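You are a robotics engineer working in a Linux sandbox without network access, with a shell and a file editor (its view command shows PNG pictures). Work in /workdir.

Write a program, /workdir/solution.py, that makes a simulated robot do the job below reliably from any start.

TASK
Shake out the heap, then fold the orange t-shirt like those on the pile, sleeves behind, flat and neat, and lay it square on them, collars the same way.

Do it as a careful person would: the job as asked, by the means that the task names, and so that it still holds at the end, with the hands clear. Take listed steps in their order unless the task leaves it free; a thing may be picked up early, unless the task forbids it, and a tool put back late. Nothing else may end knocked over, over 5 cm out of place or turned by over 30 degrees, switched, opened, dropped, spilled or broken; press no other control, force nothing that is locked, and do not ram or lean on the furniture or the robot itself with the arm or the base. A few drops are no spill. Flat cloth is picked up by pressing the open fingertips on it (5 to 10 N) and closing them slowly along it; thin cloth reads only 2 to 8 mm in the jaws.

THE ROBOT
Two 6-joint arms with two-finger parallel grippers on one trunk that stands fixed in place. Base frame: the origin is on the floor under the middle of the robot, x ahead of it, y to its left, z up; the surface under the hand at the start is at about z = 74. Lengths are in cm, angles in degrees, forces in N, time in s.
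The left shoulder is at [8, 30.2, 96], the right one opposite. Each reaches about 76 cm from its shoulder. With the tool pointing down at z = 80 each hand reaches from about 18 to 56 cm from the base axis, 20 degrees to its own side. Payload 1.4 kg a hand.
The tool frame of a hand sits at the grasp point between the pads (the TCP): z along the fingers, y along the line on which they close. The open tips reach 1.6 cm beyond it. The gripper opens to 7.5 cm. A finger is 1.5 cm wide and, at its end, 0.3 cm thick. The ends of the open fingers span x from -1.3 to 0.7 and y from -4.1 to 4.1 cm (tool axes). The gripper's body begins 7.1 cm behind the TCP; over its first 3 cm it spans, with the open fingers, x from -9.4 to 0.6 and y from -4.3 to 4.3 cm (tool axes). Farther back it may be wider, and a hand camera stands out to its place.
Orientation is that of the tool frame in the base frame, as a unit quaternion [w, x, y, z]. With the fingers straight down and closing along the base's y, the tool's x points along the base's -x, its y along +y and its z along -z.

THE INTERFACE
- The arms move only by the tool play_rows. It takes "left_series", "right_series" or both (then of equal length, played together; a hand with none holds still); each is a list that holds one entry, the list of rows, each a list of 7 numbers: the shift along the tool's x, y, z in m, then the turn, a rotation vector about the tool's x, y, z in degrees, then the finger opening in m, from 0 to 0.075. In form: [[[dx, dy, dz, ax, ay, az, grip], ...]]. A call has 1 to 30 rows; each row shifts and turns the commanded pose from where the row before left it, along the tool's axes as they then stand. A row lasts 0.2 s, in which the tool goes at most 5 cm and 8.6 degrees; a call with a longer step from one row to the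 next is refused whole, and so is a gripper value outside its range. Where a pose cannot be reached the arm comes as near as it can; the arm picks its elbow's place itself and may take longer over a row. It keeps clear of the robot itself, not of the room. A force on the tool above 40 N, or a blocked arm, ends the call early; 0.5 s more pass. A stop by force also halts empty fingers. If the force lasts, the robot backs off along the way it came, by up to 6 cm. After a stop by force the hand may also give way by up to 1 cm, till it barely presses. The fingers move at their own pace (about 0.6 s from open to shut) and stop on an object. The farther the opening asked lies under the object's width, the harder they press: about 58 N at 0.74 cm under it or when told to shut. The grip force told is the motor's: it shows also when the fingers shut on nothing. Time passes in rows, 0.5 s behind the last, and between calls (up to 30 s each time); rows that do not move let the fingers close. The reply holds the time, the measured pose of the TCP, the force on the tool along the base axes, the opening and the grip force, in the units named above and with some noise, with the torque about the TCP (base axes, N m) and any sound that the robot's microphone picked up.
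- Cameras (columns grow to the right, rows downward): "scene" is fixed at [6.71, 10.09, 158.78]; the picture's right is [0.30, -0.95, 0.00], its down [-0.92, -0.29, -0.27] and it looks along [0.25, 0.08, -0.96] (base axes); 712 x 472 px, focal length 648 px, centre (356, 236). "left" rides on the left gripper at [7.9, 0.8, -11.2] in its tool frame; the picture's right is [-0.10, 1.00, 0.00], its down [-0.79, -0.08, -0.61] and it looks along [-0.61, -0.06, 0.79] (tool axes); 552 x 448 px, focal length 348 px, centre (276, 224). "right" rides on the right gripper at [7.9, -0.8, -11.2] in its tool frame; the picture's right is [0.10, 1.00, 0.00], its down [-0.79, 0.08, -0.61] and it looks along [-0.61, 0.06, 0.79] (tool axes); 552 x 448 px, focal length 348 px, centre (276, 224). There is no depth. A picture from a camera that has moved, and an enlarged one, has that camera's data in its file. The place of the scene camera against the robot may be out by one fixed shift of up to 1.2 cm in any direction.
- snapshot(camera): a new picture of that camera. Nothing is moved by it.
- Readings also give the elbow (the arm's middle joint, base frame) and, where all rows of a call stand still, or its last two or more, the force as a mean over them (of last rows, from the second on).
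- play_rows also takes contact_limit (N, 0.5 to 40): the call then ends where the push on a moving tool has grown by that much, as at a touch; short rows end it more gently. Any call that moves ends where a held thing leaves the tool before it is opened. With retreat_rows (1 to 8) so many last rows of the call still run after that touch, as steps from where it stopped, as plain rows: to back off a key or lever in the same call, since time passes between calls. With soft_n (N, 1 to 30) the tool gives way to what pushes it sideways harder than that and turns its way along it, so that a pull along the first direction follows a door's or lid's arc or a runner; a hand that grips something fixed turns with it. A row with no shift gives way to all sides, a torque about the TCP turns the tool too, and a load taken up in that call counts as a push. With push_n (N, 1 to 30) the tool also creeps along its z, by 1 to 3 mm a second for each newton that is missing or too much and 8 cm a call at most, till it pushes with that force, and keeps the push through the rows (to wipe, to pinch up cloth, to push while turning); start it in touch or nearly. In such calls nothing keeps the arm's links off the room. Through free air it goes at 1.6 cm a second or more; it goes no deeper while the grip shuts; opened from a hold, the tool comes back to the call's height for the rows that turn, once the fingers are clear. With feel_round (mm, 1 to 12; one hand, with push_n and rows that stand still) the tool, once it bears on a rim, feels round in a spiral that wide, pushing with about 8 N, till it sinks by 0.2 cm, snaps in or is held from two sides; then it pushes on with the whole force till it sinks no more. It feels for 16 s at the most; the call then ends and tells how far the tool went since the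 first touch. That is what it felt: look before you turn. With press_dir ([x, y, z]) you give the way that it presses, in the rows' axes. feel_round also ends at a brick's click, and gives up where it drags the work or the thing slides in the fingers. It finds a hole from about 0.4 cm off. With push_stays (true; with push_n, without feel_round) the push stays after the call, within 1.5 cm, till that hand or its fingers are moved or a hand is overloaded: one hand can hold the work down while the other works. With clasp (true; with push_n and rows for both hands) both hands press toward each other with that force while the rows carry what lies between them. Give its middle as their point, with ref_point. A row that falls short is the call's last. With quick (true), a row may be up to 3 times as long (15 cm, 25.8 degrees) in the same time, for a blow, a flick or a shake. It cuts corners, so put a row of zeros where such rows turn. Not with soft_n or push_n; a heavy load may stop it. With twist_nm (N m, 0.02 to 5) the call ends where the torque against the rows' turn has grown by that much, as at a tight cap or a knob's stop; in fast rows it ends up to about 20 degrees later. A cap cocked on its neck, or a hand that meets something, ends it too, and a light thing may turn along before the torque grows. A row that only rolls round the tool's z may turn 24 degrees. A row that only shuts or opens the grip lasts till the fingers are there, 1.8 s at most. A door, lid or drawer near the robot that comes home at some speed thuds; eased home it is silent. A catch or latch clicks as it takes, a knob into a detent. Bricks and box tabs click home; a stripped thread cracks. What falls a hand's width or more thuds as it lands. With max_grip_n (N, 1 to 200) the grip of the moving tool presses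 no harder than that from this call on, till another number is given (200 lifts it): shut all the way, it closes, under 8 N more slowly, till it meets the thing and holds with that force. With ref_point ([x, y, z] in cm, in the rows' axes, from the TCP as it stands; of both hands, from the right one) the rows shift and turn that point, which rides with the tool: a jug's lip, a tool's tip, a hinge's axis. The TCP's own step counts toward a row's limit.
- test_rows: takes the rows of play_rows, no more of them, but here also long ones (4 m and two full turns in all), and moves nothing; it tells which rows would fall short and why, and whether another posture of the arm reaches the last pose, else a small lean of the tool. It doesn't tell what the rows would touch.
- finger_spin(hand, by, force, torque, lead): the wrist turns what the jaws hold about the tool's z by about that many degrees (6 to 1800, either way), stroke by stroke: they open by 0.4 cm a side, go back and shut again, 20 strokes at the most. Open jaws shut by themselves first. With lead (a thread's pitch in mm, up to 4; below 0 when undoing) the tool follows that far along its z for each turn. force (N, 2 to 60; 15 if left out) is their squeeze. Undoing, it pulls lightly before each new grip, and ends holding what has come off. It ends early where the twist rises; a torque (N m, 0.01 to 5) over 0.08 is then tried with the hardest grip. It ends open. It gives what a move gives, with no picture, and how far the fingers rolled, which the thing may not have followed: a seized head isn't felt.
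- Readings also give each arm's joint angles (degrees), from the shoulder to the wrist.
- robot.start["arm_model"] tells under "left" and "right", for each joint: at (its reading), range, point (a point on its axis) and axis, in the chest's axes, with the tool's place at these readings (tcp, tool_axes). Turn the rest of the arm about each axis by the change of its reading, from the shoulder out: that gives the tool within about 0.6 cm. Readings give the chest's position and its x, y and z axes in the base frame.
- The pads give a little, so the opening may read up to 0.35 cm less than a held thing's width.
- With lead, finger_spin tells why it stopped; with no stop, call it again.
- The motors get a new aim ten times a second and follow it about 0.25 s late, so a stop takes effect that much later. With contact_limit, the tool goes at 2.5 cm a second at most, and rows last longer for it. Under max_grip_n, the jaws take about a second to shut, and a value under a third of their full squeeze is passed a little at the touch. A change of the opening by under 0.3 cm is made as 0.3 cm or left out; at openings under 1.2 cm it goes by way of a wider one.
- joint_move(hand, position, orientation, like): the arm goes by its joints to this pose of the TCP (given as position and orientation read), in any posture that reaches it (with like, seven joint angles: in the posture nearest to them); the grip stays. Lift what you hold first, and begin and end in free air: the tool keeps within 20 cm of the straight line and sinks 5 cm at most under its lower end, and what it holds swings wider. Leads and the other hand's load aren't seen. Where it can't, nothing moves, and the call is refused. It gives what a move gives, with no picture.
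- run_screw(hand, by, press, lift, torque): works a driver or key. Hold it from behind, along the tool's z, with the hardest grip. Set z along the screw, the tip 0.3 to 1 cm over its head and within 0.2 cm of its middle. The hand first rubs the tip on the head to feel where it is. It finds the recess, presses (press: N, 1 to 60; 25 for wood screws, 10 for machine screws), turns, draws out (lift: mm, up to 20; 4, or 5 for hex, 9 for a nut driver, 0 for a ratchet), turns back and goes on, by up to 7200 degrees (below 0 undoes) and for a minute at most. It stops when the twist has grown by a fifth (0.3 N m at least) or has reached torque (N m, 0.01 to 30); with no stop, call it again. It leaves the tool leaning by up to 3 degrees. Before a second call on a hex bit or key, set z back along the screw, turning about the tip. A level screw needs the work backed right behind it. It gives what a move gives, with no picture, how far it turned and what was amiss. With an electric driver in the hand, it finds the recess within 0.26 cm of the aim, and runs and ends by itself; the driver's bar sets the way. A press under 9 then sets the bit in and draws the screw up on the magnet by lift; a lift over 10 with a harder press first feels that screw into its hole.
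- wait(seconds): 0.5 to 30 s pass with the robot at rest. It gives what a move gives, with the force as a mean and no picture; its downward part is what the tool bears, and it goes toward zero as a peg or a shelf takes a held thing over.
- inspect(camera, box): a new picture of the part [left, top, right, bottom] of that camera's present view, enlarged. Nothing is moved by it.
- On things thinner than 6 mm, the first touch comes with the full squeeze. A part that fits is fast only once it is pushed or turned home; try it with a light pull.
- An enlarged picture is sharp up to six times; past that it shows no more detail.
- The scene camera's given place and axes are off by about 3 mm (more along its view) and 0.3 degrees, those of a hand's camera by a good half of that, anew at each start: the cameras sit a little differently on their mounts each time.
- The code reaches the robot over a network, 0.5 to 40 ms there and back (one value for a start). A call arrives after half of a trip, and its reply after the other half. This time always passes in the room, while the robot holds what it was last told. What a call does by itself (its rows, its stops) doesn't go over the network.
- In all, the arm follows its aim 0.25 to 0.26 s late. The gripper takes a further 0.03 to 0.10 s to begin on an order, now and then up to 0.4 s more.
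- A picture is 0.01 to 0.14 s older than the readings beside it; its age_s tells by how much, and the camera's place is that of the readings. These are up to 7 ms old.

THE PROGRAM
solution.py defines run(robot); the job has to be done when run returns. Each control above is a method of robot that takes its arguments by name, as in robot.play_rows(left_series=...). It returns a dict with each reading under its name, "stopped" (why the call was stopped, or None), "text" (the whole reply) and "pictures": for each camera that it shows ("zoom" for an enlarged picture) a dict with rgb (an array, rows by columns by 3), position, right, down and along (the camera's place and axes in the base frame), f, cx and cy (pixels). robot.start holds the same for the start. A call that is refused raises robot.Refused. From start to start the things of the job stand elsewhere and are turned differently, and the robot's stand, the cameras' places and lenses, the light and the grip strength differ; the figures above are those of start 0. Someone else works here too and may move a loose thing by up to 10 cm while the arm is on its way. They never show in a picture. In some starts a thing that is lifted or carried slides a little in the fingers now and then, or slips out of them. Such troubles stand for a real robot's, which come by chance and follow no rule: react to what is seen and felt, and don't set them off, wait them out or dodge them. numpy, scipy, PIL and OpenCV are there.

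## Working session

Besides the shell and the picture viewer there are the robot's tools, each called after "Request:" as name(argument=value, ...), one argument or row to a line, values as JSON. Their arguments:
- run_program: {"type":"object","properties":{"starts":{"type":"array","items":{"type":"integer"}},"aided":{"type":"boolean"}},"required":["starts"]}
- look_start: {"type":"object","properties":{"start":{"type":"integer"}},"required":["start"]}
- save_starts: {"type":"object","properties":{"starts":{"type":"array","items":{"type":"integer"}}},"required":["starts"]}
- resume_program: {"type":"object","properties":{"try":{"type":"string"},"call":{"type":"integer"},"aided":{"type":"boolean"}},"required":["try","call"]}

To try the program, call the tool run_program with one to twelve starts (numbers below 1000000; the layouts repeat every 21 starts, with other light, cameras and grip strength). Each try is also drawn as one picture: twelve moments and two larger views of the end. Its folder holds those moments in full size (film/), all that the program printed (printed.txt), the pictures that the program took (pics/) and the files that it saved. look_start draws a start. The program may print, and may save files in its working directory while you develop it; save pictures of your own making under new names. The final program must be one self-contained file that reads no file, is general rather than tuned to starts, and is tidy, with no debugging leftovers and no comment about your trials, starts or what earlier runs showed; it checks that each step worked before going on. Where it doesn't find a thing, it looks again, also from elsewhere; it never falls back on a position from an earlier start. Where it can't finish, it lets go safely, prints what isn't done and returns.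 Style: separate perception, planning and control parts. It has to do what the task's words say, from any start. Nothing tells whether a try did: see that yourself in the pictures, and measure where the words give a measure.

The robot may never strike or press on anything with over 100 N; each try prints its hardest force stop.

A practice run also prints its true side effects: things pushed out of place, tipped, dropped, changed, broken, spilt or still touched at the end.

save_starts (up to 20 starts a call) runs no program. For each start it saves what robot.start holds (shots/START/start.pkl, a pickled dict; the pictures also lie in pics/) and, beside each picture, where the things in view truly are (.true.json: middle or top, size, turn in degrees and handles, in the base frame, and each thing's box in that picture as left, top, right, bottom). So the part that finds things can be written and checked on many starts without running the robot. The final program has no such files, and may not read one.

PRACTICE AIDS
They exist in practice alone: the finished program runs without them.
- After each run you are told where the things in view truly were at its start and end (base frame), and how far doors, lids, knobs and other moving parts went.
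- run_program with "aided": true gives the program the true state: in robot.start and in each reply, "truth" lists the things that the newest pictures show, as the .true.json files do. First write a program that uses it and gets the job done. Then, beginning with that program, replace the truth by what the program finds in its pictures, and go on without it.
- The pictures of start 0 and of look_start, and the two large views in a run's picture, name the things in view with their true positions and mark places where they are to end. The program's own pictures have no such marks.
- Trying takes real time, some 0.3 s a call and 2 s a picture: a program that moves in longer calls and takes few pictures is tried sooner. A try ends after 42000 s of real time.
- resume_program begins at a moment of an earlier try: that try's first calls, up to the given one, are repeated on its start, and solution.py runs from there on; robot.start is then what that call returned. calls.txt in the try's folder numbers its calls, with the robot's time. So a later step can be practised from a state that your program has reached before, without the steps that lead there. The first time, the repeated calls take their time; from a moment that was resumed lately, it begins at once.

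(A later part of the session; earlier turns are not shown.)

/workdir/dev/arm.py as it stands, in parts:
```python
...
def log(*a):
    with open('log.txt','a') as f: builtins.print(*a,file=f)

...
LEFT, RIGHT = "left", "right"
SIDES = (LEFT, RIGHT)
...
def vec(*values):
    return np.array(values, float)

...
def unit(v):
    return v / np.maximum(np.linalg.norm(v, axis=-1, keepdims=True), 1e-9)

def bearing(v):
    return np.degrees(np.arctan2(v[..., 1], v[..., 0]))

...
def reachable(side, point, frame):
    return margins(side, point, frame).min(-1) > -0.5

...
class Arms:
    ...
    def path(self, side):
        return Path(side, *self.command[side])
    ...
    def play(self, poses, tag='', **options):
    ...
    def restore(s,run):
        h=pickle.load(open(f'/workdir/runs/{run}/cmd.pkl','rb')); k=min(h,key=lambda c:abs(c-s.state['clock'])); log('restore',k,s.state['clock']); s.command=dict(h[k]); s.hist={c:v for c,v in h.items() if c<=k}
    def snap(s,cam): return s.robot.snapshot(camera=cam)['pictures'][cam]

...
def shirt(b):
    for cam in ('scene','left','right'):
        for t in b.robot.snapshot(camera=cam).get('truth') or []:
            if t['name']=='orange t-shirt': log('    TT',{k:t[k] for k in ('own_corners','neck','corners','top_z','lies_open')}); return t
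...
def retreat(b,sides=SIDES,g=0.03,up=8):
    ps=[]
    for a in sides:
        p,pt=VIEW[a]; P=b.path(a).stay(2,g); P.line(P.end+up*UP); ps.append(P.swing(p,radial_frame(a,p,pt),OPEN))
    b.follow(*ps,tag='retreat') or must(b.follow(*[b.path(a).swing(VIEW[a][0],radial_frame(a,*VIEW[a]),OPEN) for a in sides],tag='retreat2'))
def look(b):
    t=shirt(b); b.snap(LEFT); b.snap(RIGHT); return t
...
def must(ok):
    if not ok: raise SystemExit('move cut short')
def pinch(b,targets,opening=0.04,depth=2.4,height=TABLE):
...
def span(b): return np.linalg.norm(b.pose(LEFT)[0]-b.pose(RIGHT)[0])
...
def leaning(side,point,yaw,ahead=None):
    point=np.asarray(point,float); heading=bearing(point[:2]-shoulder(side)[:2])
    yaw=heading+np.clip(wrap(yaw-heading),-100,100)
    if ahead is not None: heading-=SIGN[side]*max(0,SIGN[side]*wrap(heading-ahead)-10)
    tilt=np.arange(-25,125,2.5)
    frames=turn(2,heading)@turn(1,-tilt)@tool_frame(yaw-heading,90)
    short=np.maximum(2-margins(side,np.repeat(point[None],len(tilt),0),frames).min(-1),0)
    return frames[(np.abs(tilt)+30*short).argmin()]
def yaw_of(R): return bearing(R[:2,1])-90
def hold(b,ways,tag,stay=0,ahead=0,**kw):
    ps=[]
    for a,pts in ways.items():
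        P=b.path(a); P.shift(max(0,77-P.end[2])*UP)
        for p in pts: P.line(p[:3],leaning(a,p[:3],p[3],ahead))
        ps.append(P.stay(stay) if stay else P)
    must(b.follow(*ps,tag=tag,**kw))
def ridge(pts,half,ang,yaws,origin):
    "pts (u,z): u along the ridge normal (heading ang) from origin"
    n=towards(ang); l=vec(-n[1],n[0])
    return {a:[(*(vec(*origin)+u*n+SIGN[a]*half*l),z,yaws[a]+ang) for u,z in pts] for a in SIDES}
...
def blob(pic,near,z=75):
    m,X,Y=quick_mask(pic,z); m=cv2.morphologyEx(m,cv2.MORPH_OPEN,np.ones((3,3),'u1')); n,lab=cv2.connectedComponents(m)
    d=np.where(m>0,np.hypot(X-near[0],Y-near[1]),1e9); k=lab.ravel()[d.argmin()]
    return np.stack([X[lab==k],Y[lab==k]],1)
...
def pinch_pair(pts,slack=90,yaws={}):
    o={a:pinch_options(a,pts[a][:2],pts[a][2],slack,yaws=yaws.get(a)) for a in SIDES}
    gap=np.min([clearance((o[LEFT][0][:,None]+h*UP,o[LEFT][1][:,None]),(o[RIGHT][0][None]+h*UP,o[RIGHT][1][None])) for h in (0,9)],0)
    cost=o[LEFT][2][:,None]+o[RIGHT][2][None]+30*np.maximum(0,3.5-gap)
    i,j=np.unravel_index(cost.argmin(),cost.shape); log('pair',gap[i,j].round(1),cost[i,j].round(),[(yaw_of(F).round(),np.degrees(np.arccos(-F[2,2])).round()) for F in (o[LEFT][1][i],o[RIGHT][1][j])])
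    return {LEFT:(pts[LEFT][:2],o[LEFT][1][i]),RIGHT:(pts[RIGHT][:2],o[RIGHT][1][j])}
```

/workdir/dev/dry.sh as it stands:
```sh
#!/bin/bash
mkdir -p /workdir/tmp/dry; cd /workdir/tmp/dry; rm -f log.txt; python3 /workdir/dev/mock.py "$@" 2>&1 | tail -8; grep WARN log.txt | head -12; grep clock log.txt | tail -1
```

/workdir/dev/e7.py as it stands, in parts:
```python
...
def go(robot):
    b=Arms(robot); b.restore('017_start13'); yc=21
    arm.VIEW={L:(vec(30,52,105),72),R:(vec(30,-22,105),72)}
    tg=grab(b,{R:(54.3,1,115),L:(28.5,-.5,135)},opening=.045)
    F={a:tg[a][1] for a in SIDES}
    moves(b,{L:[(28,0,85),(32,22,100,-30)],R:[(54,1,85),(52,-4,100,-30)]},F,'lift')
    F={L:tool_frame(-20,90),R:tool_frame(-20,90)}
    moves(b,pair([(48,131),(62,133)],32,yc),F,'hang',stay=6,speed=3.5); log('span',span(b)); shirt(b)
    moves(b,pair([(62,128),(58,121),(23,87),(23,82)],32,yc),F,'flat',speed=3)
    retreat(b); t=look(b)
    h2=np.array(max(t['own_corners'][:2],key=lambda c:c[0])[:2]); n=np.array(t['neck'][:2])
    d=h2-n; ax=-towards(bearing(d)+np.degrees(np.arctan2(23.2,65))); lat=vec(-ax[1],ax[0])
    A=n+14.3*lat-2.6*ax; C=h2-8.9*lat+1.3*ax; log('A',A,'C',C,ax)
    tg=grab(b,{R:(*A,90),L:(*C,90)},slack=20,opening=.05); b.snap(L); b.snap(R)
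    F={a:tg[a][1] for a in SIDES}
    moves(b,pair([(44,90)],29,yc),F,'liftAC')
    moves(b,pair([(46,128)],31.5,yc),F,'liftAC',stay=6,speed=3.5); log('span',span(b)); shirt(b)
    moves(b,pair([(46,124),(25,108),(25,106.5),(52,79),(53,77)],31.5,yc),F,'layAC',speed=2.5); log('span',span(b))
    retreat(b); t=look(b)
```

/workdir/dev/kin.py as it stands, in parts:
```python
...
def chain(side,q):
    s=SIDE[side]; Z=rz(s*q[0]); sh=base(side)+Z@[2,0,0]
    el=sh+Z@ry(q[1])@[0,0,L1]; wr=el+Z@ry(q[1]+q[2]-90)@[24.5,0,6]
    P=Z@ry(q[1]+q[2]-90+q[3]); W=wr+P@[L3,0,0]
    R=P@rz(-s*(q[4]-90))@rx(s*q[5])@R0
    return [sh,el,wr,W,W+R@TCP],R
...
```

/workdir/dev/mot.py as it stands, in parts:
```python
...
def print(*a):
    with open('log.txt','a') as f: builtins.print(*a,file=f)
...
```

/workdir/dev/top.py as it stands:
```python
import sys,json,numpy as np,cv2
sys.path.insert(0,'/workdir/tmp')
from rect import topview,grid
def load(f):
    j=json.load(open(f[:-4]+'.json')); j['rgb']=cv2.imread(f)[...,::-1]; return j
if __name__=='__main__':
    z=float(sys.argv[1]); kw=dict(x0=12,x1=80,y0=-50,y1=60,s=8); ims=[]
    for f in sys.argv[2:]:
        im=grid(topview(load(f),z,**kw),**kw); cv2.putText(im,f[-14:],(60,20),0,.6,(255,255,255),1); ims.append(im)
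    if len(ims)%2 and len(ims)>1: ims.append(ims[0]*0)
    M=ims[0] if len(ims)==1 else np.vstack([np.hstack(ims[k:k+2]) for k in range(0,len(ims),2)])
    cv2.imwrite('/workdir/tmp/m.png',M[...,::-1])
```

```bash
cd /workdir && cat runs/025_start13/log.txt | cut -c1-230 | tail -26; ls runs/025_start13/pics/*.png
```

```text
[out] real 13 clock 33.6 | l [ 57.7  32.6 137.5] e[-0.3 -0.  -0.5] 3d F[-3.8, -1.2, -2.9] gap 0.17 | r [ 58.  -10.2 136.7] e[-0.   0.4 -1.3] 2d F[5.3, 3.9, 4.4] gap 0.19
    T [[57.4, 32.6, 138.2], [61.1, -9.2, 134.9], [56.2, -7.1, 85.5], [56.5, 34.0, 83.9]] neck [58.2, 10.7, 74.2] open 0.11
span 42.80795837224663
[lay] real 59 clock 38.8 | l [23.5 31.9 78.2] e[-0.5 -0.7  0.9] 2d F[0.0, -1.9, 0.9] gap 0.17 | r [24.  -9.8 78.2] e[0.  0.8 0.9] 1d F[0.7, 0.4, 2.0] gap 0.19
    T [[22.8, 31.9, 77.3], [24.3, -10.9, 75.8], [52.7, -9.8, 74.7], [58.2, 35.9, 74.1]] neck [55.7, 10.0, 74.5] open 0.55
[retreat] real 20 clock 41.5 | l [ 29.8  52.4 105.3] e[-0.2  0.4  0.3] 2d F[-2.4, -3.6, -2.6] gap 7.49 | r [ 29.6 -21.4 104.9] e[-0.4  0.6 -0.1] 3d F[-0.5, 0.5, -2.4] gap 7.49
    T [[21.8, 32.7, 74.3], [24.7, -12.1, 74.3], [52.7, -9.8, 74.7], [58.3, 35.9, 74.1]] neck [55.7, 10.0, 74.5] open 0.56
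    TT {'own_corners': [[21.8, 32.7, 74.3], [24.7, -12.1, 74.3], [52.7, -9.8, 74.7], [58.3, 35.9, 74.1]], 'neck': [55.7, 10.0, 74.5], 'corners': [[24.5, -12.3, 75.4], [62.7, -13.4, 74.7], [64.2, 36.5, 75.0], [21.8, 32.7, 74.3]], '
hem 1.3293605918710047 edges -24.650751330477974 21.37512931577304
K {'left': array([53.71609091, 32.3892806 ]), 'right': array([ 56.47923361, -10.29651013])}
pair 30.8 18.0 [(np.float64(8.0), np.float64(0.0)), (np.float64(6.0), np.float64(15.0))]
[hover] real 5 clock 44.4 | l [53.  32.5 78.5] e[-0.8  0.1  0.4] 2d F[-7.6, -0.4, -0.7] gap 4.98 | r [ 55.4 -10.6  79.4] e[-0.6 -0.3  1.3] 1d F[-2.5, -1.7, 0.0] gap 5.0
    T [[21.8, 32.7, 74.3], [24.7, -12.1, 74.3], [52.7, -9.8, 74.6], [58.3, 35.9, 74.1]] neck [55.7, 10.0, 74.5] open 0.56
[pinch] real 42 clock 47.2 | l [54.8 31.7 75.9] e[ 0.5 -0.6  3.1] 3d F[5.0, -0.3, 8.4] gap 0.23 | r [57.8 -9.  76.8] e[1.3 1.1 5.2] 5d F[-6.9, -2.7, 10.6] gap 0.53
    T [[22.5, 33.0, 74.3], [25.9, -12.6, 74.2], [54.3, -11.1, 74.3], [58.0, 35.8, 74.1]] neck [55.6, 10.0, 74.5] open 0.55
[liftK] real 64 clock 51.5 | l [ 53.5  32.5 117.7] e[-0.2 -0.1 -1.3] 3d F[2.3, -0.8, 0.7] gap 0.23 | r [ 55.9 -10.6 117.2] e[-0.6  0.  -1.8] 4d F[0.0, 0.9, -2.7] gap 0.51
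    T [[50.7, 35.7, 86.1], [54.1, -11.0, 84.3], [56.0, -11.6, 111.4], [56.2, 34.6, 99.9]] neck [61.5, 5.9, 95.8] open 0.17
span 43.156386549385715
    TT {'own_corners': [[50.7, 35.7, 86.1], [54.1, -11.0, 84.3], [56.0, -11.6, 111.4], [56.2, 34.6, 99.9]], 'neck': [61.5, 5.9, 95.8], 'corners': [[54.3, -12.3, 112.6], [60.9, -14.0, 114.2], [60.7, 36.4, 101.2], [49.6, 34.9, 85.9]
[layK] real 96 clock 58.2 | l [52.3 40.3 82.1] e[ 0.2 -0.2  1. ] 3d F[-2.4, -1.7, 1.0] gap 0.23 | r [27.8  5.5 82.3] e[0.5 0.4 1.2] 2d F[-1.8, -3.4, 0.1] gap 0.49
    T [[72.1, 26.7, 74.1], [45.2, -11.7, 75.2], [25.3, 3.5, 79.5], [67.3, 32.8, 74.1]] neck [54.0, 5.4, 74.6] open 0.41
[layK] real 15 clock 59.2 | l [49.  42.2 78.3] e[-0.6 -0.1  1. ] 3d F[-0.7, 0.0, 1.7] gap 0.23 | r [25.6  7.6 79.1] e[0.8 0.7 1.8] 2d F[1.1, -1.4, 2.1] gap 0.49
    T [[71.2, 27.4, 74.1], [43.3, -10.6, 75.5], [23.3, 5.3, 76.2], [65.9, 33.6, 74.1]] neck [52.8, 6.1, 74.6] open 0.43
[retreat] real 16 clock 62.5 | l [ 30.   52.6 105.2] e[0.  0.6 0.2] 1d F[2.7, 0.9, 2.6] gap 7.47 | r [ 29.9 -21.4 105.7] e[-0.1  0.6  0.7] 4d F[1.3, 1.3, 2.8] gap 7.49
    T [[71.2, 27.4, 74.1], [43.3, -10.6, 75.5], [23.0, 5.1, 75.1], [66.0, 33.6, 74.1]] neck [52.8, 6.0, 74.6] open 0.43
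    TT {'own_corners': [[71.2, 27.4, 74.1], [43.3, -10.6, 75.5], [23.0, 5.1, 75.1], [66.0, 33.6, 74.1]], 'neck': [52.8, 6.0, 74.6], 'corners': [[43.3, -10.6, 75.5], [72.3, 27.0, 74.3], [49.9, 44.4, 75.8], [21.7, 6.7, 76.1]], 'top_
runs/025_start13/pics/031_scene.png
runs/025_start13/pics/032_left.png
runs/025_start13/pics/033_right.png
runs/025_start13/pics/034_scene.png
runs/025_start13/pics/038_scene.png
runs/025_start13/pics/040_scene.png
runs/025_start13/pics/041_left.png
runs/025_start13/pics/042_right.png
runs/025_start13/pics/047_scene.png
runs/025_start13/pics/048_left.png
runs/025_start13/pics/049_right.png
```

View /workdir/runs/025_start13/film.png

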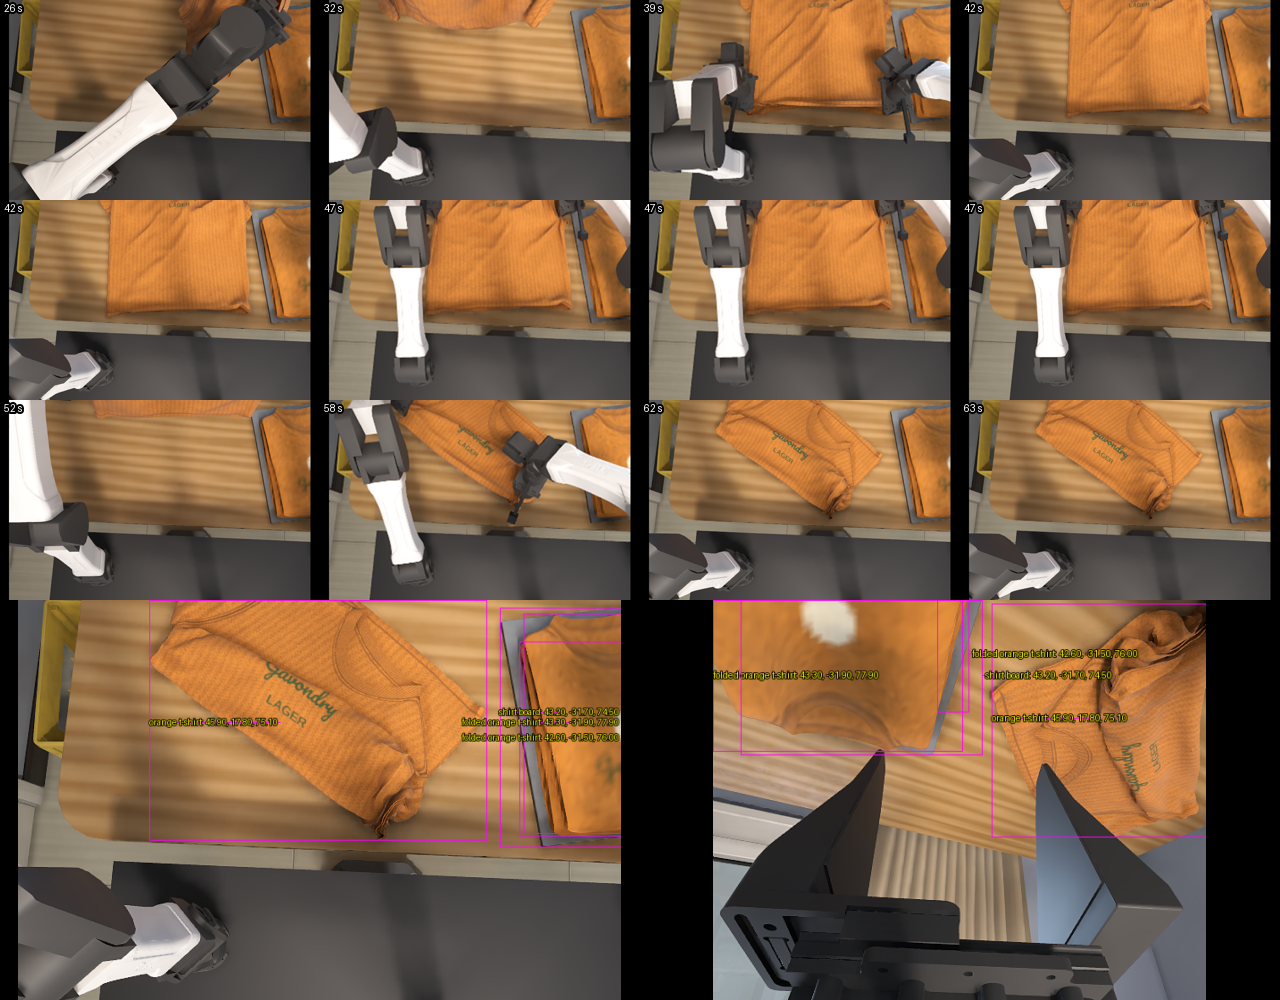

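```bash
cd /workdir
cat >> dev/arm.py <<'E'
def strokes(b,ways,tag,ahead=0,**kw):
    "one quick row per point"
    must(b.play({a:[(vec(*p[:3]),leaning(a,p[:3],p[3],ahead),b.command[a][2]) for p in pts] for a,pts in ways.items()},tag,quick=True,**kw))
E
cat > solution.py <<'E'
import sys; sys.path.insert(0,'/workdir/dev')
from arm import *
import arm
L,R=LEFT,RIGHT
def run(robot):
    try: go(robot)
    except SystemExit as e: log('ABORT',e)
def go(robot):
    b=Arms(robot); b.restore('017_start13')
    arm.VIEW={L:(vec(30,52,105),72),R:(vec(30,-22,105),72)}
    Y={a:0 for a in SIDES}
    O=(0,11)
    hold(b,ridge([(56,143)],21.6,0,Y,O),'out',stay=3,speed=4.5); log('span',span(b))
    strokes(b,ridge([(44,143),(32,143),(32,143),(46,143),(60,141),(63,136),(63,128),(60,118),(55,109),(48,101),(42,95)],21.6,0,Y,O),'fling')
    hold(b,ridge([(27,80),(24,77.3)],21.6,0,Y,O),'lay',speed=3.5)
    retreat(b); t=look(b)
    h=sorted([vec(*c[:2]) for c in t['own_corners'][:2]],key=lambda c:-c[1]); lat=unit(h[0]-h[1]); ax=vec(lat[1],-lat[0]); ca=bearing(ax)
    pts=blob(b.snap('scene'),(h[0]+h[1])/2+15*ax); m=(h[0]+h[1])/2
    w=(pts-m)@lat; pts=pts[np.abs(w)<26]; u=(pts-m)@ax; w=(pts-m)@lat
    ws=np.arange(-14,15,4); k,u0=np.polyfit(ws,[u[np.abs(w-k)<1].min() for k in ws],1); e=w[np.abs(u-u0-29)<1.5]; log('hem',u0,k,'edges',e.min(),e.max())
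    if t['neck'][0]<75: raise SystemExit('short')
    K={L:m+(u0+30.3+k*22)*ax+(min(e.max(),24)-1.3)*lat,R:m+(u0+30.3-k*22)*ax+(max(e.min(),-24)+1.3)*lat}; log('K',K)
    tg=pinch_pair({a:(*K[a],ca+90) for a in SIDES}); pinch(b,tg,opening=.05); b.snap('scene')
    Y={a:yaw_of(tg[a][1])-ca for a in SIDES}; mid=(K[L]+K[R])/2; half=np.linalg.norm(K[L]-K[R])/2+.3
    hold(b,ridge([(0,82),(2,105),(0,119)],half,ca,Y,mid),'liftK',stay=5,speed=3.5); log('span',span(b)); shirt(b); b.snap(L); b.snap(R)
    hold(b,ridge([(30,118),(33,113),(31,109),(1,80),(-1,77.3)],half,-35,Y,(38,24)),'layK',speed=2.5,ahead=-35)
    retreat(b); t=look(b)
E
PIC=runs/025_start13/pics/031_scene.png TRUTH="dict(own_corners=[[25,34,74],[25,-11,74],[60,0,74],[60,40,74]],neck=[80,0,74])" bash dev/dry.sh 13 2>&1 | tail -20
```

```text
[retreat] real 0 clock 28.8 | l [ 30.  52. 105.] e[0. 0. 0.] 0d F[-0.2, 0.7, 0.5] gap 7.5 | r [ 30. -22. 105.] e[0. 0. 0.] 0d F[-0.1, 0.0, 0.4] gap 7.5
```

Request:
resume_program(
  try="017_start13",
  call=19,
  aided=true,
)

```text
start 13: the program ran to its end; ended at 41 s after 8 calls; force stops 0; side effects: none; picture: runs/026_start13/film.png
truly, at the start (base frame, cm): orange t-shirt middle [31.6, 22.6, 78.6], its own corners (two of the hem, then the upper outer ends) [[21.8, 26.9, 74.2], [25.0, 25.0, 74.1], [22.0, 18.7, 77.0], [22.1, 20.0, 74.4]], the middle of its top edge [37.4, 20.5, 81.9], 12% lying open; folded orange t-shirt middle [43.3, -32.0, 77.9], turned -79.0 degrees; folded orange t-shirt middle [42.6, -31.5, 76.0], turned -82.0 degrees; shirt board middle [43.1, -31.8, 74.5], turned -81.0 degrees
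truly, at the end (base frame, cm): orange t-shirt middle [54.6, 11.6, 74.9], its own corners (two of the hem, then the upper outer ends) [[21.9, 33.3, 75.1], [24.2, -11.7, 74.7], [78.0, -11.2, 74.1], [61.6, 37.9, 74.1]], the middle of its top edge [52.1, 8.6, 74.2], 66% lying open; folded orange t-shirt middle [43.3, -32.0, 77.9], turned -79.0 degrees; folded orange t-shirt middle [42.6, -31.5, 76.0], turned -82.0 degrees; shirt board middle [43.1, -31.8, 74.5], turned -81.0 degrees
```

```bash
cd /workdir && cat runs/026_start13/log.txt | cut -c1-230 | tail -26; python dev/top.py 74.5 $(ls runs/026_start13/pics/*.png | tail -4 | head -3)
```

```text
restore 31.9 31.9
[out] real 10 clock 33.6 | l [ 57.1  32.5 141.5] e[ 1.1 -0.1 -1.5] 3d F[4.6, -1.1, 6.3] gap 0.17 | r [ 56.1 -10.3 141.8] e[ 0.1  0.3 -1.2] 2d F[5.8, 4.2, 5.9] gap 0.19
    T [[56.8, 32.6, 142.3], [59.4, -9.2, 140.4], [55.6, -4.6, 91.0], [55.4, 34.4, 88.3]] neck [59.0, 9.8, 78.0] open 0.12
span 42.852786373817054
[fling] real 17 clock 36.4 | l [42.3 32.4 94.6] e[ 0.3 -0.2 -0.4] 2d F[2.8, -1.1, -0.8] gap 0.17 | r [42.1 -9.9 95.6] e[0.1 0.7 0.6] 4d F[0.7, 1.7, 0.6] gap 0.21
    T [[41.6, 32.4, 93.7], [42.0, -10.4, 93.2], [82.1, -12.6, 74.1], [68.5, 36.5, 74.1]] neck [57.4, 7.9, 74.2] open 0.55
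[lay] real 15 clock 38.5 | l [23.5 31.8 78. ] e[-0.5 -0.8  0.7] 2d F[0.5, -2.8, 1.7] gap 0.17 | r [23.6 -9.9 77.6] e[-0.4  0.7  0.4] 2d F[3.3, 1.6, -1.4] gap 0.21
    T [[22.9, 31.8, 77.1], [23.8, -11.0, 75.3], [78.0, -11.2, 74.1], [61.6, 37.9, 74.1]] neck [52.1, 8.6, 74.2] open 0.64
[retreat] real 11 clock 41.3 | l [ 29.6  52.2 105.2] e[-0.4  0.2  0.2] 1d F[-3.6, -2.5, -3.7] gap 7.49 | r [ 29.6 -21.6 104.8] e[-0.5  0.4 -0.2] 2d F[-2.6, 0.8, -5.2] gap 7.49
    T [[21.9, 33.3, 75.1], [24.2, -11.7, 74.7], [78.0, -11.2, 74.1], [61.6, 37.9, 74.1]] neck [52.1, 8.6, 74.2] open 0.66
    TT {'own_corners': [[21.9, 33.3, 75.1], [24.2, -11.7, 74.7], [78.0, -11.2, 74.1], [61.6, 37.9, 74.1]], 'neck': [52.1, 8.6, 74.2], 'corners': [[24.1, -12.2, 75.7], [80.0, -12.4, 74.8], [70.1, 36.7, 74.9], [21.9, 33.3, 75.1]], '
hem 0.38284748339750646 -0.06400210486250428 edges -23.025166990335645 22.293455442051705
ABORT short
```

View /workdir/runs/026_start13/film.png

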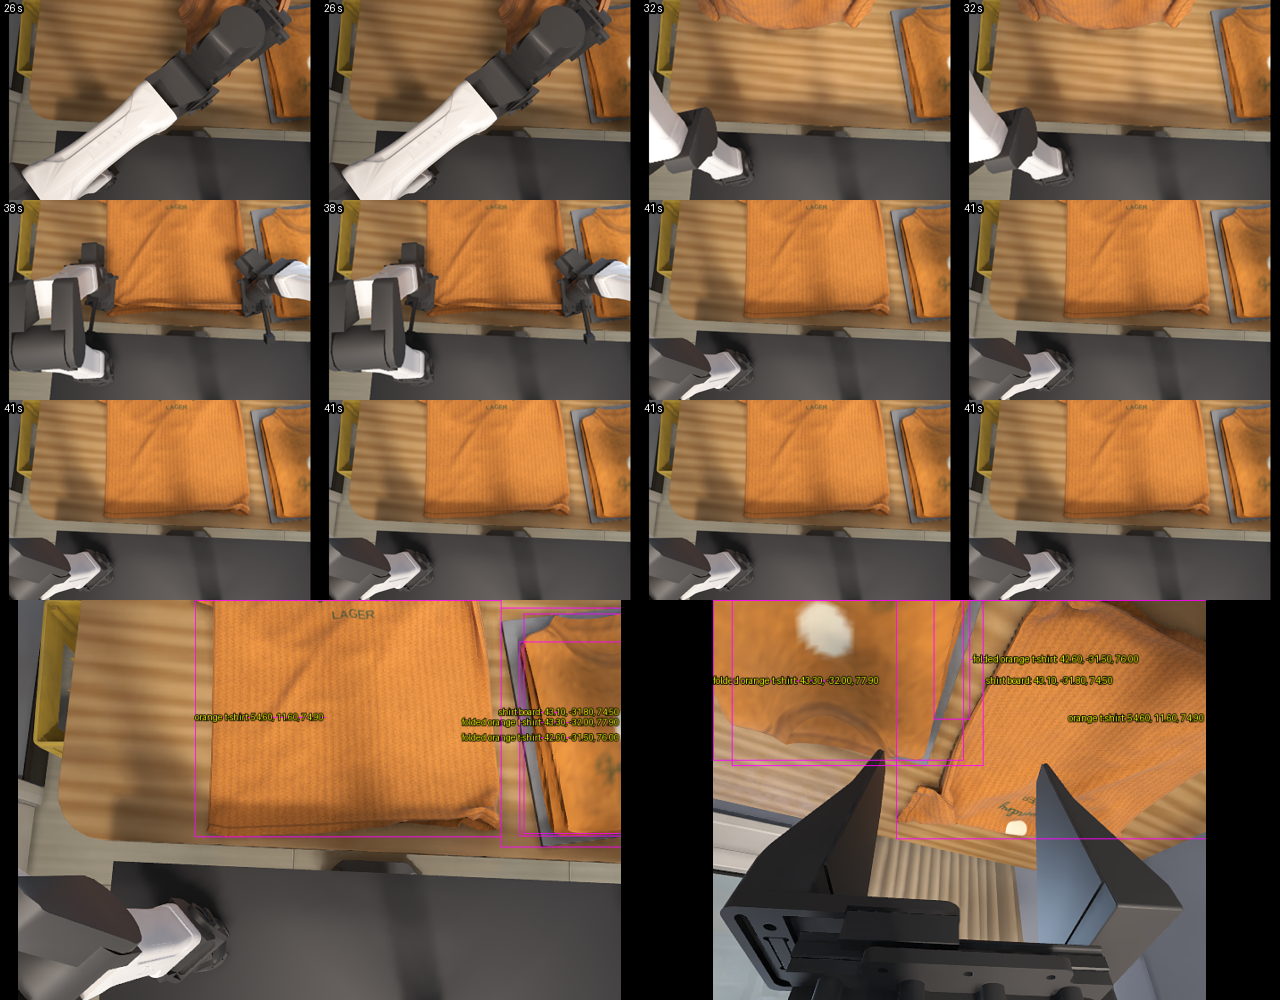

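```bash
cd /workdir && cat > dev/chain.py <<'E'
import numpy as np
def sim(rows,L=64.5,drag=.025,lin=.3,bend=.02,mu=.6,T=1.0,N=22,dt=.004,floor=74.2,trace=False):
    "rows: (x,z) per .2 s, first = start; returns node positions"
    rows=np.array(rows,float); tt=np.arange(len(rows))*.2; h=L/(N-1)
    P=np.stack([np.full(N,rows[0,0]),rows[0,1]-h*np.arange(N)],1); V=P*0; H=rows[0].copy(); out=[]
    for k in range(int((tt[-1]+T)/dt)):
        t=k*dt; aim=np.array([np.interp(t-.17,tt,rows[:,i]) for i in (0,1)]); H+=(aim-H)*dt/.08
        tan=np.gradient(P,axis=0); tan/=np.linalg.norm(tan,axis=1,keepdims=True)+1e-9; n=np.stack([-tan[:,1],tan[:,0]],1); vn=(V*n).sum(1,keepdims=True)
        V+=dt*(np.array([0,-981.])-drag*np.abs(vn)*vn*n-lin*V); Q=P+V*dt; Q[0]=H
        pen=np.zeros(N)
        for it in range(14):
            for o in (0,1):
                a=np.arange(o,N-1,2); d=Q[a+1]-Q[a]; l=np.linalg.norm(d,axis=1,keepdims=True); c=d*(l-h)/np.maximum(l,1e-9)/2
                Q[a]+=c; Q[a+1]-=c; Q[0]=H
            d=Q-H; l=np.linalg.norm(d,axis=1); m=h*np.arange(N); Q=np.where((l>m)[:,None],H+d*(m/np.maximum(l,1e-9))[:,None],Q)
            p=np.maximum(floor-Q[:,1],0); Q[:,1]+=p; pen+=p
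        b=(Q[:-2]+Q[2:]-2*Q[1:-1])*bend*.1; Q[1:-1]+=b; Q[:-2]-=b/2; Q[2:]-=b/2; Q[0]=H
        dx=Q[:,0]-P[:,0]; Q[:,0]-=np.clip(dx,-mu*pen,mu*pen)
        V=(Q-P)/dt; P=Q
        if trace and k%25==0: out.append((round(t,2),H.round(0),P[-1].round(0)))
    return (P,out) if trace else P
if __name__=='__main__':
    for drag in (0,.015,.03,.06):
        P,o=sim([(30,143),(43,143),(56,143)],drag=drag,T=1.6,trace=True); print(drag,[(t,int(e[0]-56)) for t,h,e in o[5::1]])
        P=sim([(56,142),(44,142),(32,142),(32,142),(46,142),(60,140),(63,135),(63,127),(60,117),(55,108),(48,101),(42,95)],drag=drag); print('   end',P[-1].round(),'max',P[:,0].max().round())
E
python dev/chain.py
```

```text
0 [(0.5, -26), (0.6, -25), (0.7, -18), (0.8, -4), (0.9, 15), (1.0, 27), (1.1, 30), (1.2, 26), (1.3, 16), (1.4, 5), (1.5, -2), (1.6, -9), (1.7, -18), (1.8, -24), (1.9, -24)]
   end [74. 74.] max 84.0
0.015 [(0.5, -26), (0.6, -25), (0.7, -19), (0.8, -8), (0.9, 7), (1.0, 17), (1.1, 21), (1.2, 18), (1.3, 13), (1.4, 5), (1.5, 1), (1.6, -4), (1.7, -9), (1.8, -13), (1.9, -13)]
   end [62. 74.] max 77.0
0.03 [(0.5, -26), (0.6, -25), (0.7, -20), (0.8, -10), (0.9, 1), (1.0, 11), (1.1, 15), (1.2, 14), (1.3, 11), (1.4, 6), (1.5, 2), (1.6, -2), (1.7, -5), (1.8, -8), (1.9, -9)]
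   end [54. 74.] max 72.0
0.06 [(0.5, -26), (0.6, -25), (0.7, -20), (0.8, -13), (0.9, -5), (1.0, 3), (1.1, 8), (1.2, 9), (1.3, 9), (1.4, 6), (1.5, 3), (1.6, 1), (1.7, -2), (1.8, -3), (1.9, -4)]
   end [46. 74.] max 68.0
```

```bash
cd /workdir && cat > dev/flingopt.py <<'E'
import numpy as np,sys
sys.path.insert(0,'/workdir/dev')
from arm import *
def sims(rows,L,drag,lin=.3,bend=.02,mu=.6,T=.5,N=17,dt=.006):
    B=len(rows); h=(L/(N-1))[:,None,None]; k_=np.arange(N)[None,:,None]
    P=rows[:,:1]+np.array([0,-1.])*h*k_; V=P*0; H=rows[:,0].copy(); n_=rows.shape[1]
    for k in range(int(((n_-1)*.2+T)/dt)):
        u=np.clip((k*dt-.17)/.2,0,n_-1.001); i=int(u); aim=rows[:,i]+(u-i)*(rows[:,i+1]-rows[:,i]); H+=(aim-H)*dt/.08
        tan=np.gradient(P,axis=1); tan/=np.linalg.norm(tan,axis=2,keepdims=True)+1e-9; n=tan[...,::-1]*[-1,1]; vn=(V*n).sum(2,keepdims=True)
        V+=dt*(np.array([0,-981.])-drag[:,None,None]*np.abs(vn)*vn*n-lin*V); Q=P+V*dt; Q[:,0]=H; pen=np.zeros((B,N))
        for it in range(8):
            for o in (0,1):
                d=Q[:,o+1::2]-Q[:,o:N-1:2]; l=np.sqrt((d*d).sum(2,keepdims=True)); c=d*(l-h)/np.maximum(l,1e-9)/2
                Q[:,o:N-1:2]+=c; Q[:,o+1::2]-=c; Q[:,0]=H
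            d=Q-H[:,None]; l=np.sqrt((d*d).sum(2,keepdims=True)); Q=H[:,None]+d*np.minimum(1,h*k_/np.maximum(l,1e-9))
            p=np.maximum(74.2-Q[...,1],0); Q[...,1]+=p; pen+=p
        b=(Q[:,:-2]+Q[:,2:]-2*Q[:,1:-1])*bend*.1; Q[:,1:-1]+=b; Q[:,:-2]-=b/2; Q[:,2:]-=b/2; Q[:,0]=H
        Q[...,0]-=np.clip(Q[...,0]-P[...,0],-mu*pen,mu*pen); V=(Q-P)/dt; P=Q
    return P
zs=np.arange(80,156,3.); xm=[]
for z in zs:
    xm.append(max([x for x in range(20,80) if reachable(RIGHT,vec(x,-12,z),leaning(RIGHT,vec(x,-12,z),0,0))],default=20))
print(dict(zip(zs.astype(int).tolist(),xm)))
def legal(R):
    R=R.copy(); R[:,0]=(56,144)
    for i in range(1,R.shape[1]):
        for _ in range(2):
            R[:,i,1]=np.clip(R[:,i,1],85,149); R[:,i,0]=np.clip(R[:,i,0],28,np.interp(R[:,i,1],zs,xm)-1)
            d=R[:,i]-R[:,i-1]; R[:,i]=R[:,i-1]+d*np.minimum(1,14.5/np.maximum(np.linalg.norm(d,axis=1,keepdims=True),1e-9))
    return R
def score(R):
    tail=R[:,-1:]+np.linspace(0,1,5)[1:,None]*(np.array([24,77.])-R[:,-1:]); F=np.concatenate([R,tail],1); cs=[(65.,.017),(66.5,.032),(67,.023)]
    P=sims(np.concatenate([F]*3),np.repeat([c[0] for c in cs],len(R)),np.repeat([c[1] for c in cs],len(R)))
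    short=(24+np.repeat([c[0] for c in cs],len(R))-P[:,-1,0]).reshape(3,-1); return short
m=np.array([(56,144),(44,144),(32,144),(32,144),(46,145),(59,144),(62,141),(65,131),(63,118),(56,106),(47,96)],float); s=np.full_like(m,4); rng=np.random.default_rng(0)
for it in range(14):
    R=legal(m+s*rng.normal(size=(120,)+m.shape)); R[0]=legal(m[None])[0]; sc=score(R); c=sc.mean(0)+.5*sc.max(0); e=R[np.argsort(c)[:15]]; print(it,sc[:,0].round(1),sc[:,c.argmin()].round(1),flush=True); m=e.mean(0); s=.6*s+.4*e.std(0)+.2
print(legal(m[None])[0].round().astype(int).tolist())
E
time python dev/flingopt.py
```

```text
{80: 77, 83: 79, 86: 79, 89: 79, 92: 79, 95: 79, 98: 79, 101: 79, 104: 79, 107: 79, 110: 79, 113: 79, 116: 78, 119: 77, 122: 76, 125: 75, 128: 73, 131: 72, 134: 70, 137: 68, 140: 65, 143: 62, 146: 58, 149: 53, 152: 47, 155: 38}
0 [32.6 41.7 41.9] [14.  25.  25.4]
1 [24.5 41.6 33.6] [ 0.1 18.5 12.9]
2 [10.8 25.  25.4] [ 8.2 14.1 10.3]
3 [ 8.2 18.5 14.1] [ 1.  13.6  8.7]
4 [ 6.2 15.2 10.1] [ 2.4 11.1  7.1]
5 [ 6.5 14.6  9.9] [3.8 9.4 6.4]
6 [ 5.6 12.6  8.2] [0.1 7.1 2.2]
7 [ 3.8 10.1  6.8] [2.  7.6 5.1]
8 [2.3 9.2 6.2] [2.4 6.4 2.2]
9 [1.6 7.3 4.1] [0.1 6.1 2. ]
10 [0.8 6.3 2.2] [0.2 3.6 0.5]
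11 [0.2 6.1 2. ] [0.1 5.8 1.8]
12 [0.6 6.  1.9] [0.1 3.9 0.6]
13 [0.  5.8 1.8] [0.2 3.5 0.3]
[[56, 144], [44, 140], [33, 141], [29, 147], [41, 144], [51, 134], [65, 132], [59, 143], [61, 141], [61, 127], [56, 116]]
real	0m29.687s
user	0m29.760s
sys	0m0.052s
```

```bash
cd /workdir && python - <<'E'
s=open('solution.py').read()
s=s.replace("ridge([(56,143)],21.6","ridge([(56,145)],21.6")
s=s.replace("[(44,143),(32,143),(32,143),(46,143),(60,141),(63,136),(63,128),(60,118),(55,109),(48,101),(42,95)]","[(44,142),(33,143),(29,148),(41,145),(52,136),(65,134),(60,143),(61,141),(61,127),(56,116),(48,106),(40,96)]")
open('solution.py','w').write(s)
E
PIC=runs/025_start13/pics/031_scene.png TRUTH="dict(own_corners=[[25,34,74],[25,-11,74],[60,0,74],[60,40,74]],neck=[80,0,74])" bash dev/dry.sh 13 2>&1 | tail -20
```

```text
         ~~~~~~^^^^^^^^^^^^^^^^^^^^^^^^^^^^^^^^^^^^^^^^^^^^^^^^^^^^^^^^^^^^^^^^^^^^^^^^^^^^^^^^^^^^^^^^^^^^^^^^^^^^^^^^^^^^^^^^^^^^^^^^^^^^
  File "/workdir/dev/arm.py", line 218, in play
    self.state = self.robot.play_rows(**series, **options); self.note(tag,poses)
                 ~~~~~~~~~~~~~~~~~~~~^^^^^^^^^^^^^^^^^^^^^
  File "/workdir/dev/mock.py", line 25, in play_rows
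    if np.linalg.norm(row[:3])>.05*k+1e-9 or np.linalg.norm(row[3:6])>8.6*k or not 0<=row[6]<=.075: raise Refused(f'{a} {i} {row}')
                                                                                                    ^^^^^^^^^^^^^^^^^^^^^^^^^^^^^^^
Refused: left 8 [0.13141021693839036, -0.006212119346178428, -0.04788282006559363, 1.4165998560365742, 29.966535416158433, 5.204170427930422e-17, 0.0]
[out] real 0 clock 1.7 | l [ 56.   32.6 145. ] e[0. 0. 0.] 0d F[-0.2, 0.7, 0.5] gap 0.6 | r [ 56.  -10.6 145. ] e[0. 0. 0.] 0d F[-0.1, 0.0, 0.4] gap 0.6
```

Request:
resume_program(
  try="017_start13",
  call=19,
  aided=true,
)

```text
start 13: the program crashed; ended at 34 s after 2 calls; force stops 0; side effects: promo tee is still touched; picture: runs/027_start13/film.png
truly, at the start (base frame, cm): orange t-shirt middle [31.6, 22.6, 78.6], its own corners (two of the hem, then the upper outer ends) [[21.8, 26.9, 74.2], [25.0, 25.0, 74.1], [22.0, 18.7, 77.0], [22.1, 20.0, 74.4]], the middle of its top edge [37.4, 20.5, 81.9], 12% lying open; folded orange t-shirt middle [43.3, -32.0, 77.9], turned -79.0 degrees; folded orange t-shirt middle [42.6, -31.5, 76.0], turned -82.0 degrees; shirt board middle [43.1, -31.8, 74.5], turned -81.0 degrees
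truly, at the end (base frame, cm): orange t-shirt middle [57.4, 11.2, 111.9], its own corners (two of the hem, then the upper outer ends) [[56.2, 32.7, 144.9], [59.6, -9.1, 142.7], [55.2, -3.7, 93.3], [53.9, 33.4, 90.9]], the middle of its top edge [57.0, 10.4, 80.4], 10% lying open
Traceback (most recent call last):
  File "solution.py", line 6, in run
    try: go(robot)
         ~~^^^^^^^
  File "solution.py", line 14, in go
    strokes(b,ridge([(44,142),(33,143),(29,148),(41,145),(52,136),(65,134),(60,143),(61,141),(61,127),(56,116),(48,106),(40,96)],21.6,0,Y,O),'fling')
    ~~~~~~~^^^^^^^^^^^^^^^^^^^^^^^^^^^^^^^^^^^^^^^^^^^^^^^^^^^^^^^^^^^^^^^^^^^^^^^^^^^^^^^^^^^^^^^^^^^^^^^^^^^^^^^^^^^^^^^^^^^^^^^^^^^^^^^^^^^^^^^^^^
  File "/workdir/dev/arm.py", line 368, in strokes
    must(b.play({a:[(vec(*p[:3]),leaning(a,p[:3],p[3],ahead),b.command[a][2]) for p in pts] for a,pts in ways.items()},tag,quick=True,**kw))
         ~~~~~~^^^^^^^^^^^^^^^^^^^^^^^^^^^^^^^^^^^^^^^^^^^^^^^^^^^^^^^^^^^^^^^^^^^^^^^^^^^^^^^^^^^^^^^^^^^^^^^^^^^^^^^^^^^^^^^^^^^^^^^^^^^^
  File "/workdir/dev/arm.py", line 218, in play
    self.state = self.robot.play_rows(**series, **options); self.note(tag,poses)
                 ~~~~~~~~~~~~~~~~~~~~^^^^^^^^^^^^^^^^^^^^^
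Refused: row 9 steps farther than a row can; nothing moved
```

```bash
cd /workdir && cat >> dev/arm.py <<'E'
def strokes(b,ways,tag,ahead=0,**kw):
    "one quick row per point"
    poses={}
    for a,pts in ways.items():
        F=b.command[a][1]; poses[a]=[]
        for p in pts:
            spin=Rotation.from_matrix(F.T@leaning(a,p[:3],p[3],ahead)).as_rotvec(degrees=True)
            F=F@Rotation.from_rotvec(spin*min(1,20/max(np.linalg.norm(spin),1e-6)),degrees=True).as_matrix()
            poses[a].append((vec(*p[:3]),F,b.command[a][2]))
    must(b.play(poses,tag,quick=True,**kw))
E
PIC=runs/025_start13/pics/031_scene.png TRUTH="dict(own_corners=[[25,34,74],[25,-11,74],[60,0,74],[60,40,74]],neck=[80,0,74])" bash dev/dry.sh 13 2>&1 | tail -20
```

```text
[retreat] real 0 clock 29.0 | l [ 30.  52. 105.] e[0. 0. 0.] 0d F[-0.2, 0.7, 0.5] gap 7.5 | r [ 30. -22. 105.] e[0. 0. 0.] 0d F[-0.1, 0.0, 0.4] gap 7.5
```

Request:
resume_program(
  try="017_start13",
  call=19,
  aided=true,
)

```text
start 13: the program ran to its end; ended at 63 s after 21 calls; force stops 0; side effects: none; picture: runs/028_start13/film.png
truly, at the start (base frame, cm): orange t-shirt middle [31.6, 22.6, 78.6], its own corners (two of the hem, then the upper outer ends) [[21.8, 26.9, 74.2], [25.0, 25.0, 74.1], [22.0, 18.7, 77.0], [22.1, 20.0, 74.4]], the middle of its top edge [37.4, 20.5, 81.9], 12% lying open; folded orange t-shirt middle [43.3, -32.0, 77.9], turned -79.0 degrees; folded orange t-shirt middle [42.6, -31.5, 76.0], turned -82.0 degrees; shirt board middle [43.1, -31.8, 74.5], turned -81.0 degrees
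truly, at the end (base frame, cm): orange t-shirt middle [48.9, 17.2, 74.8], its own corners (two of the hem, then the upper outer ends) [[71.4, 31.4, 74.2], [44.8, -7.7, 74.7], [43.5, -5.0, 74.6], [66.9, 32.2, 74.5]], the middle of its top edge [66.1, 6.9, 74.2], 50% lying open; folded orange t-shirt middle [43.3, -32.0, 77.9], turned -80.0 degrees; folded orange t-shirt middle [42.6, -31.5, 76.0], turned -82.0 degrees; shirt board middle [43.1, -31.8, 74.5], turned -81.0 degrees
truly, parts that move: left curtain slides from 0 (shut) to 806 (open) mm: 644.6 at the start, 644.6 to 644.6 on the way, 644.6 at the end
```

```bash
cd /workdir && cat runs/028_start13/log.txt | cut -c1-230 | tail -30; ls runs/028_start13/pics/*.png; tail -22 runs/028_start13/calls.txt | tr '\n' ';'
```

```text
restore 31.9 31.9
[out] real 10 clock 33.7 | l [ 56.6  32.6 144. ] e[ 0.6 -0.  -1.1] 3d F[0.1, -0.9, 1.2] gap 0.17 | r [ 56.2 -10.3 143.8] e[ 0.2  0.3 -1.2] 2d F[3.7, 3.5, 2.8] gap 0.19
    T [[56.2, 32.7, 144.9], [59.6, -9.1, 142.7], [55.3, -3.9, 93.3], [53.8, 33.5, 90.9]] neck [57.4, 10.4, 80.4] open 0.1
span 42.87225909606351
[fling] real 21 clock 36.8 | l [40.7 32.4 96. ] e[ 0.7 -0.2  0. ] 1d F[1.6, -1.0, -0.7] gap 0.17 | r [40.  -9.7 96.8] e[0.  0.9 0.8] 3d F[1.7, 1.3, 0.1] gap 0.19
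    T [[40.4, 32.4, 95.5], [41.2, -9.8, 93.8], [83.6, -20.0, 74.6], [85.4, 30.8, 74.1]] neck [90.9, 10.4, 65.3] open 0.73
[lay] real 23 clock 39.1 | l [24.  31.9 77.8] e[-0.  -0.7  0.5] 2d F[0.9, -2.7, 1.4] gap 0.17 | r [24.4 -9.6 78.1] e[0.4 1.1 0.8] 2d F[1.2, -0.2, 1.5] gap 0.21
    T [[23.4, 31.9, 77.0], [24.7, -10.7, 75.7], [78.9, -20.4, 74.8], [79.0, 34.2, 74.1]] neck [91.2, 13.6, 73.8] open 0.9
[retreat] real 17 clock 41.9 | l [ 29.7  52.  105.3] e[-0.3  0.   0.3] 1d F[-3.4, -2.3, -3.3] gap 7.49 | r [ 29.6 -21.7 104.8] e[-0.4  0.3 -0.2] 2d F[-1.0, 1.6, -3.7] gap 7.49
    T [[22.3, 33.0, 75.5], [24.9, -12.4, 74.4], [78.9, -20.4, 74.8], [79.0, 34.2, 74.1]] neck [91.2, 13.6, 73.8] open 0.91
    TT {'own_corners': [[22.3, 33.0, 75.5], [24.9, -12.4, 74.4], [78.9, -20.4, 74.8], [79.0, 34.2, 74.1]], 'neck': [91.2, 13.6, 73.8], 'corners': [[24.6, -12.6, 75.5], [78.2, -21.3, 75.0], [80.2, 38.9, 75.4], [22.3, 33.0, 75.5]], 
hem 0.30467699486830296 -0.0623323129677642 edges -23.224281562639113 22.636698069107457
K {'left': array([51.5656187 , 33.27321374]), 'right': array([56.77720227, -9.76018875])}
pair 31.4 23.0 [(np.float64(-1.0), np.float64(0.0)), (np.float64(7.0), np.float64(23.0))]
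[hover] real 4 clock 44.9 | l [51.5 33.4 78.9] e[-0.1  0.2  0.8] 2d F[-0.3, -0.1, 0.5] gap 4.98 | r [56.2 -9.9 79.7] e[ 0.1 -0.1  1.8] 1d F[1.2, -0.5, 1.3] gap 5.0
    T [[22.3, 33.0, 75.5], [24.9, -12.4, 74.4], [78.9, -20.4, 74.8], [79.0, 34.2, 74.1]] neck [91.2, 13.6, 73.8] open 0.91
[pinch] real 26 clock 47.7 | l [52.  32.6 75.7] e[ 0.4 -0.5  3. ] 3d F[2.5, -0.9, 10.3] gap 0.34 | r [58.1 -7.7 76.3] e[2.  2.1 5.1] 7d F[-8.9, -3.0, 9.6] gap 0.27
    T [[22.4, 32.9, 75.4], [26.9, -13.3, 74.4], [78.7, -20.5, 74.8], [78.9, 34.3, 74.1]] neck [91.2, 13.7, 73.9] open 0.89
[liftK] real 59 clock 52.0 | l [ 53.4  33.2 118. ] e[ 0.5 -0.5 -1. ] 3d F[0.8, -1.9, -0.3] gap 0.32 | r [ 54.8 -10.1 118.1] e[-0.6  0.1 -0.9] 2d F[3.3, 2.6, 2.7] gap 0.27
    T [[50.6, 37.6, 89.3], [49.8, -8.9, 85.1], [55.5, -5.6, 94.5], [54.8, 35.1, 95.9]] neck [57.2, 13.4, 83.6] open 0.15
span 43.343761950250695
    TT {'own_corners': [[50.6, 37.6, 89.3], [49.8, -8.9, 85.1], [55.5, -5.6, 94.5], [54.8, 35.1, 95.9]], 'neck': [57.2, 13.4, 83.6], 'corners': [[48.5, -8.0, 86.1], [58.7, -12.2, 93.1], [59.3, 39.3, 96.8], [49.6, 36.8, 89.1]], 'to
[layK] real 83 clock 58.6 | l [52.8 40.  82. ] e[ 0.5 -0.8  0.9] 3d F[-1.8, -1.1, 1.3] gap 0.32 | r [28.2  5.7 82.6] e[1.  0.9 1.5] 4d F[1.8, -0.3, 1.9] gap 0.27
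    T [[73.5, 29.3, 74.1], [45.9, -8.6, 74.5], [44.6, -5.9, 74.6], [69.1, 30.3, 74.5]] neck [67.8, 5.3, 74.2] open 0.47
[layK] real 15 clock 59.5 | l [49.3 42.  78.1] e[-0.5 -0.6  0.8] 3d F[-0.1, -1.8, 0.9] gap 0.32 | r [25.7  7.5 79. ] e[1.1 0.9 1.7] 3d F[0.7, -0.3, 1.6] gap 0.27
    T [[71.4, 31.4, 74.2], [44.8, -7.7, 74.7], [43.6, -5.0, 74.6], [66.8, 32.2, 74.5]] neck [66.1, 6.8, 74.2] open 0.49
[retreat] real 19 clock 63.1 | l [ 30.2  52.2 105.1] e[0.2 0.2 0.1] 1d F[2.1, 3.0, 2.6] gap 7.49 | r [ 30.  -21.5 105.6] e[0.1 0.5 0.7] 4d F[1.8, 1.7, 2.1] gap 7.5
    T [[71.4, 31.4, 74.2], [44.8, -7.7, 74.7], [43.5, -5.0, 74.6], [66.9, 32.2, 74.5]] neck [66.1, 6.9, 74.2] open 0.5
    TT {'own_corners': [[71.4, 31.4, 74.2], [44.8, -7.7, 74.7], [43.5, -5.0, 74.6], [66.9, 32.2, 74.5]], 'neck': [66.1, 6.9, 74.2], 'corners': [[45.2, -11.0, 75.0], [71.7, 35.0, 75.1], [48.9, 44.6, 74.4], [22.7, 5.7, 75.4]], 'top_
runs/028_start13/pics/032_scene.png
runs/028_start13/pics/033_left.png
runs/028_start13/pics/034_right.png
runs/028_start13/pics/035_scene.png
runs/028_start13/pics/039_scene.png
runs/028_start13/pics/041_scene.png
runs/028_start13/pics/042_left.png
runs/028_start13/pics/043_right.png
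runs/028_start13/pics/048_scene.png
runs/028_start13/pics/049_left.png
runs/028_start13/pics/050_right.png
19 31.9 s play_rows;20 33.7 s play_rows;21 36.8 s play_rows;22 39.1 s play_rows;23 41.9 s play_rows;24 42.0 s snapshot;25 42.0 s snapshot;26 42.0 s snapshot;27 42.0 s snapshot;28 44.9 s play_rows;29 47.7 s play_rows;30 47.7 s snapshot;31 52.0 s play_rows;32 52.0 s snapshot;33 52.1 s snapshot;34 52.1 s snapshot;35 58.6 s play_rows;36 59.5 s play_rows;37 63.1 s play_rows;38 63.1 s snapshot;39 63.1 s snapshot;40 63.1 s snapshot;
```

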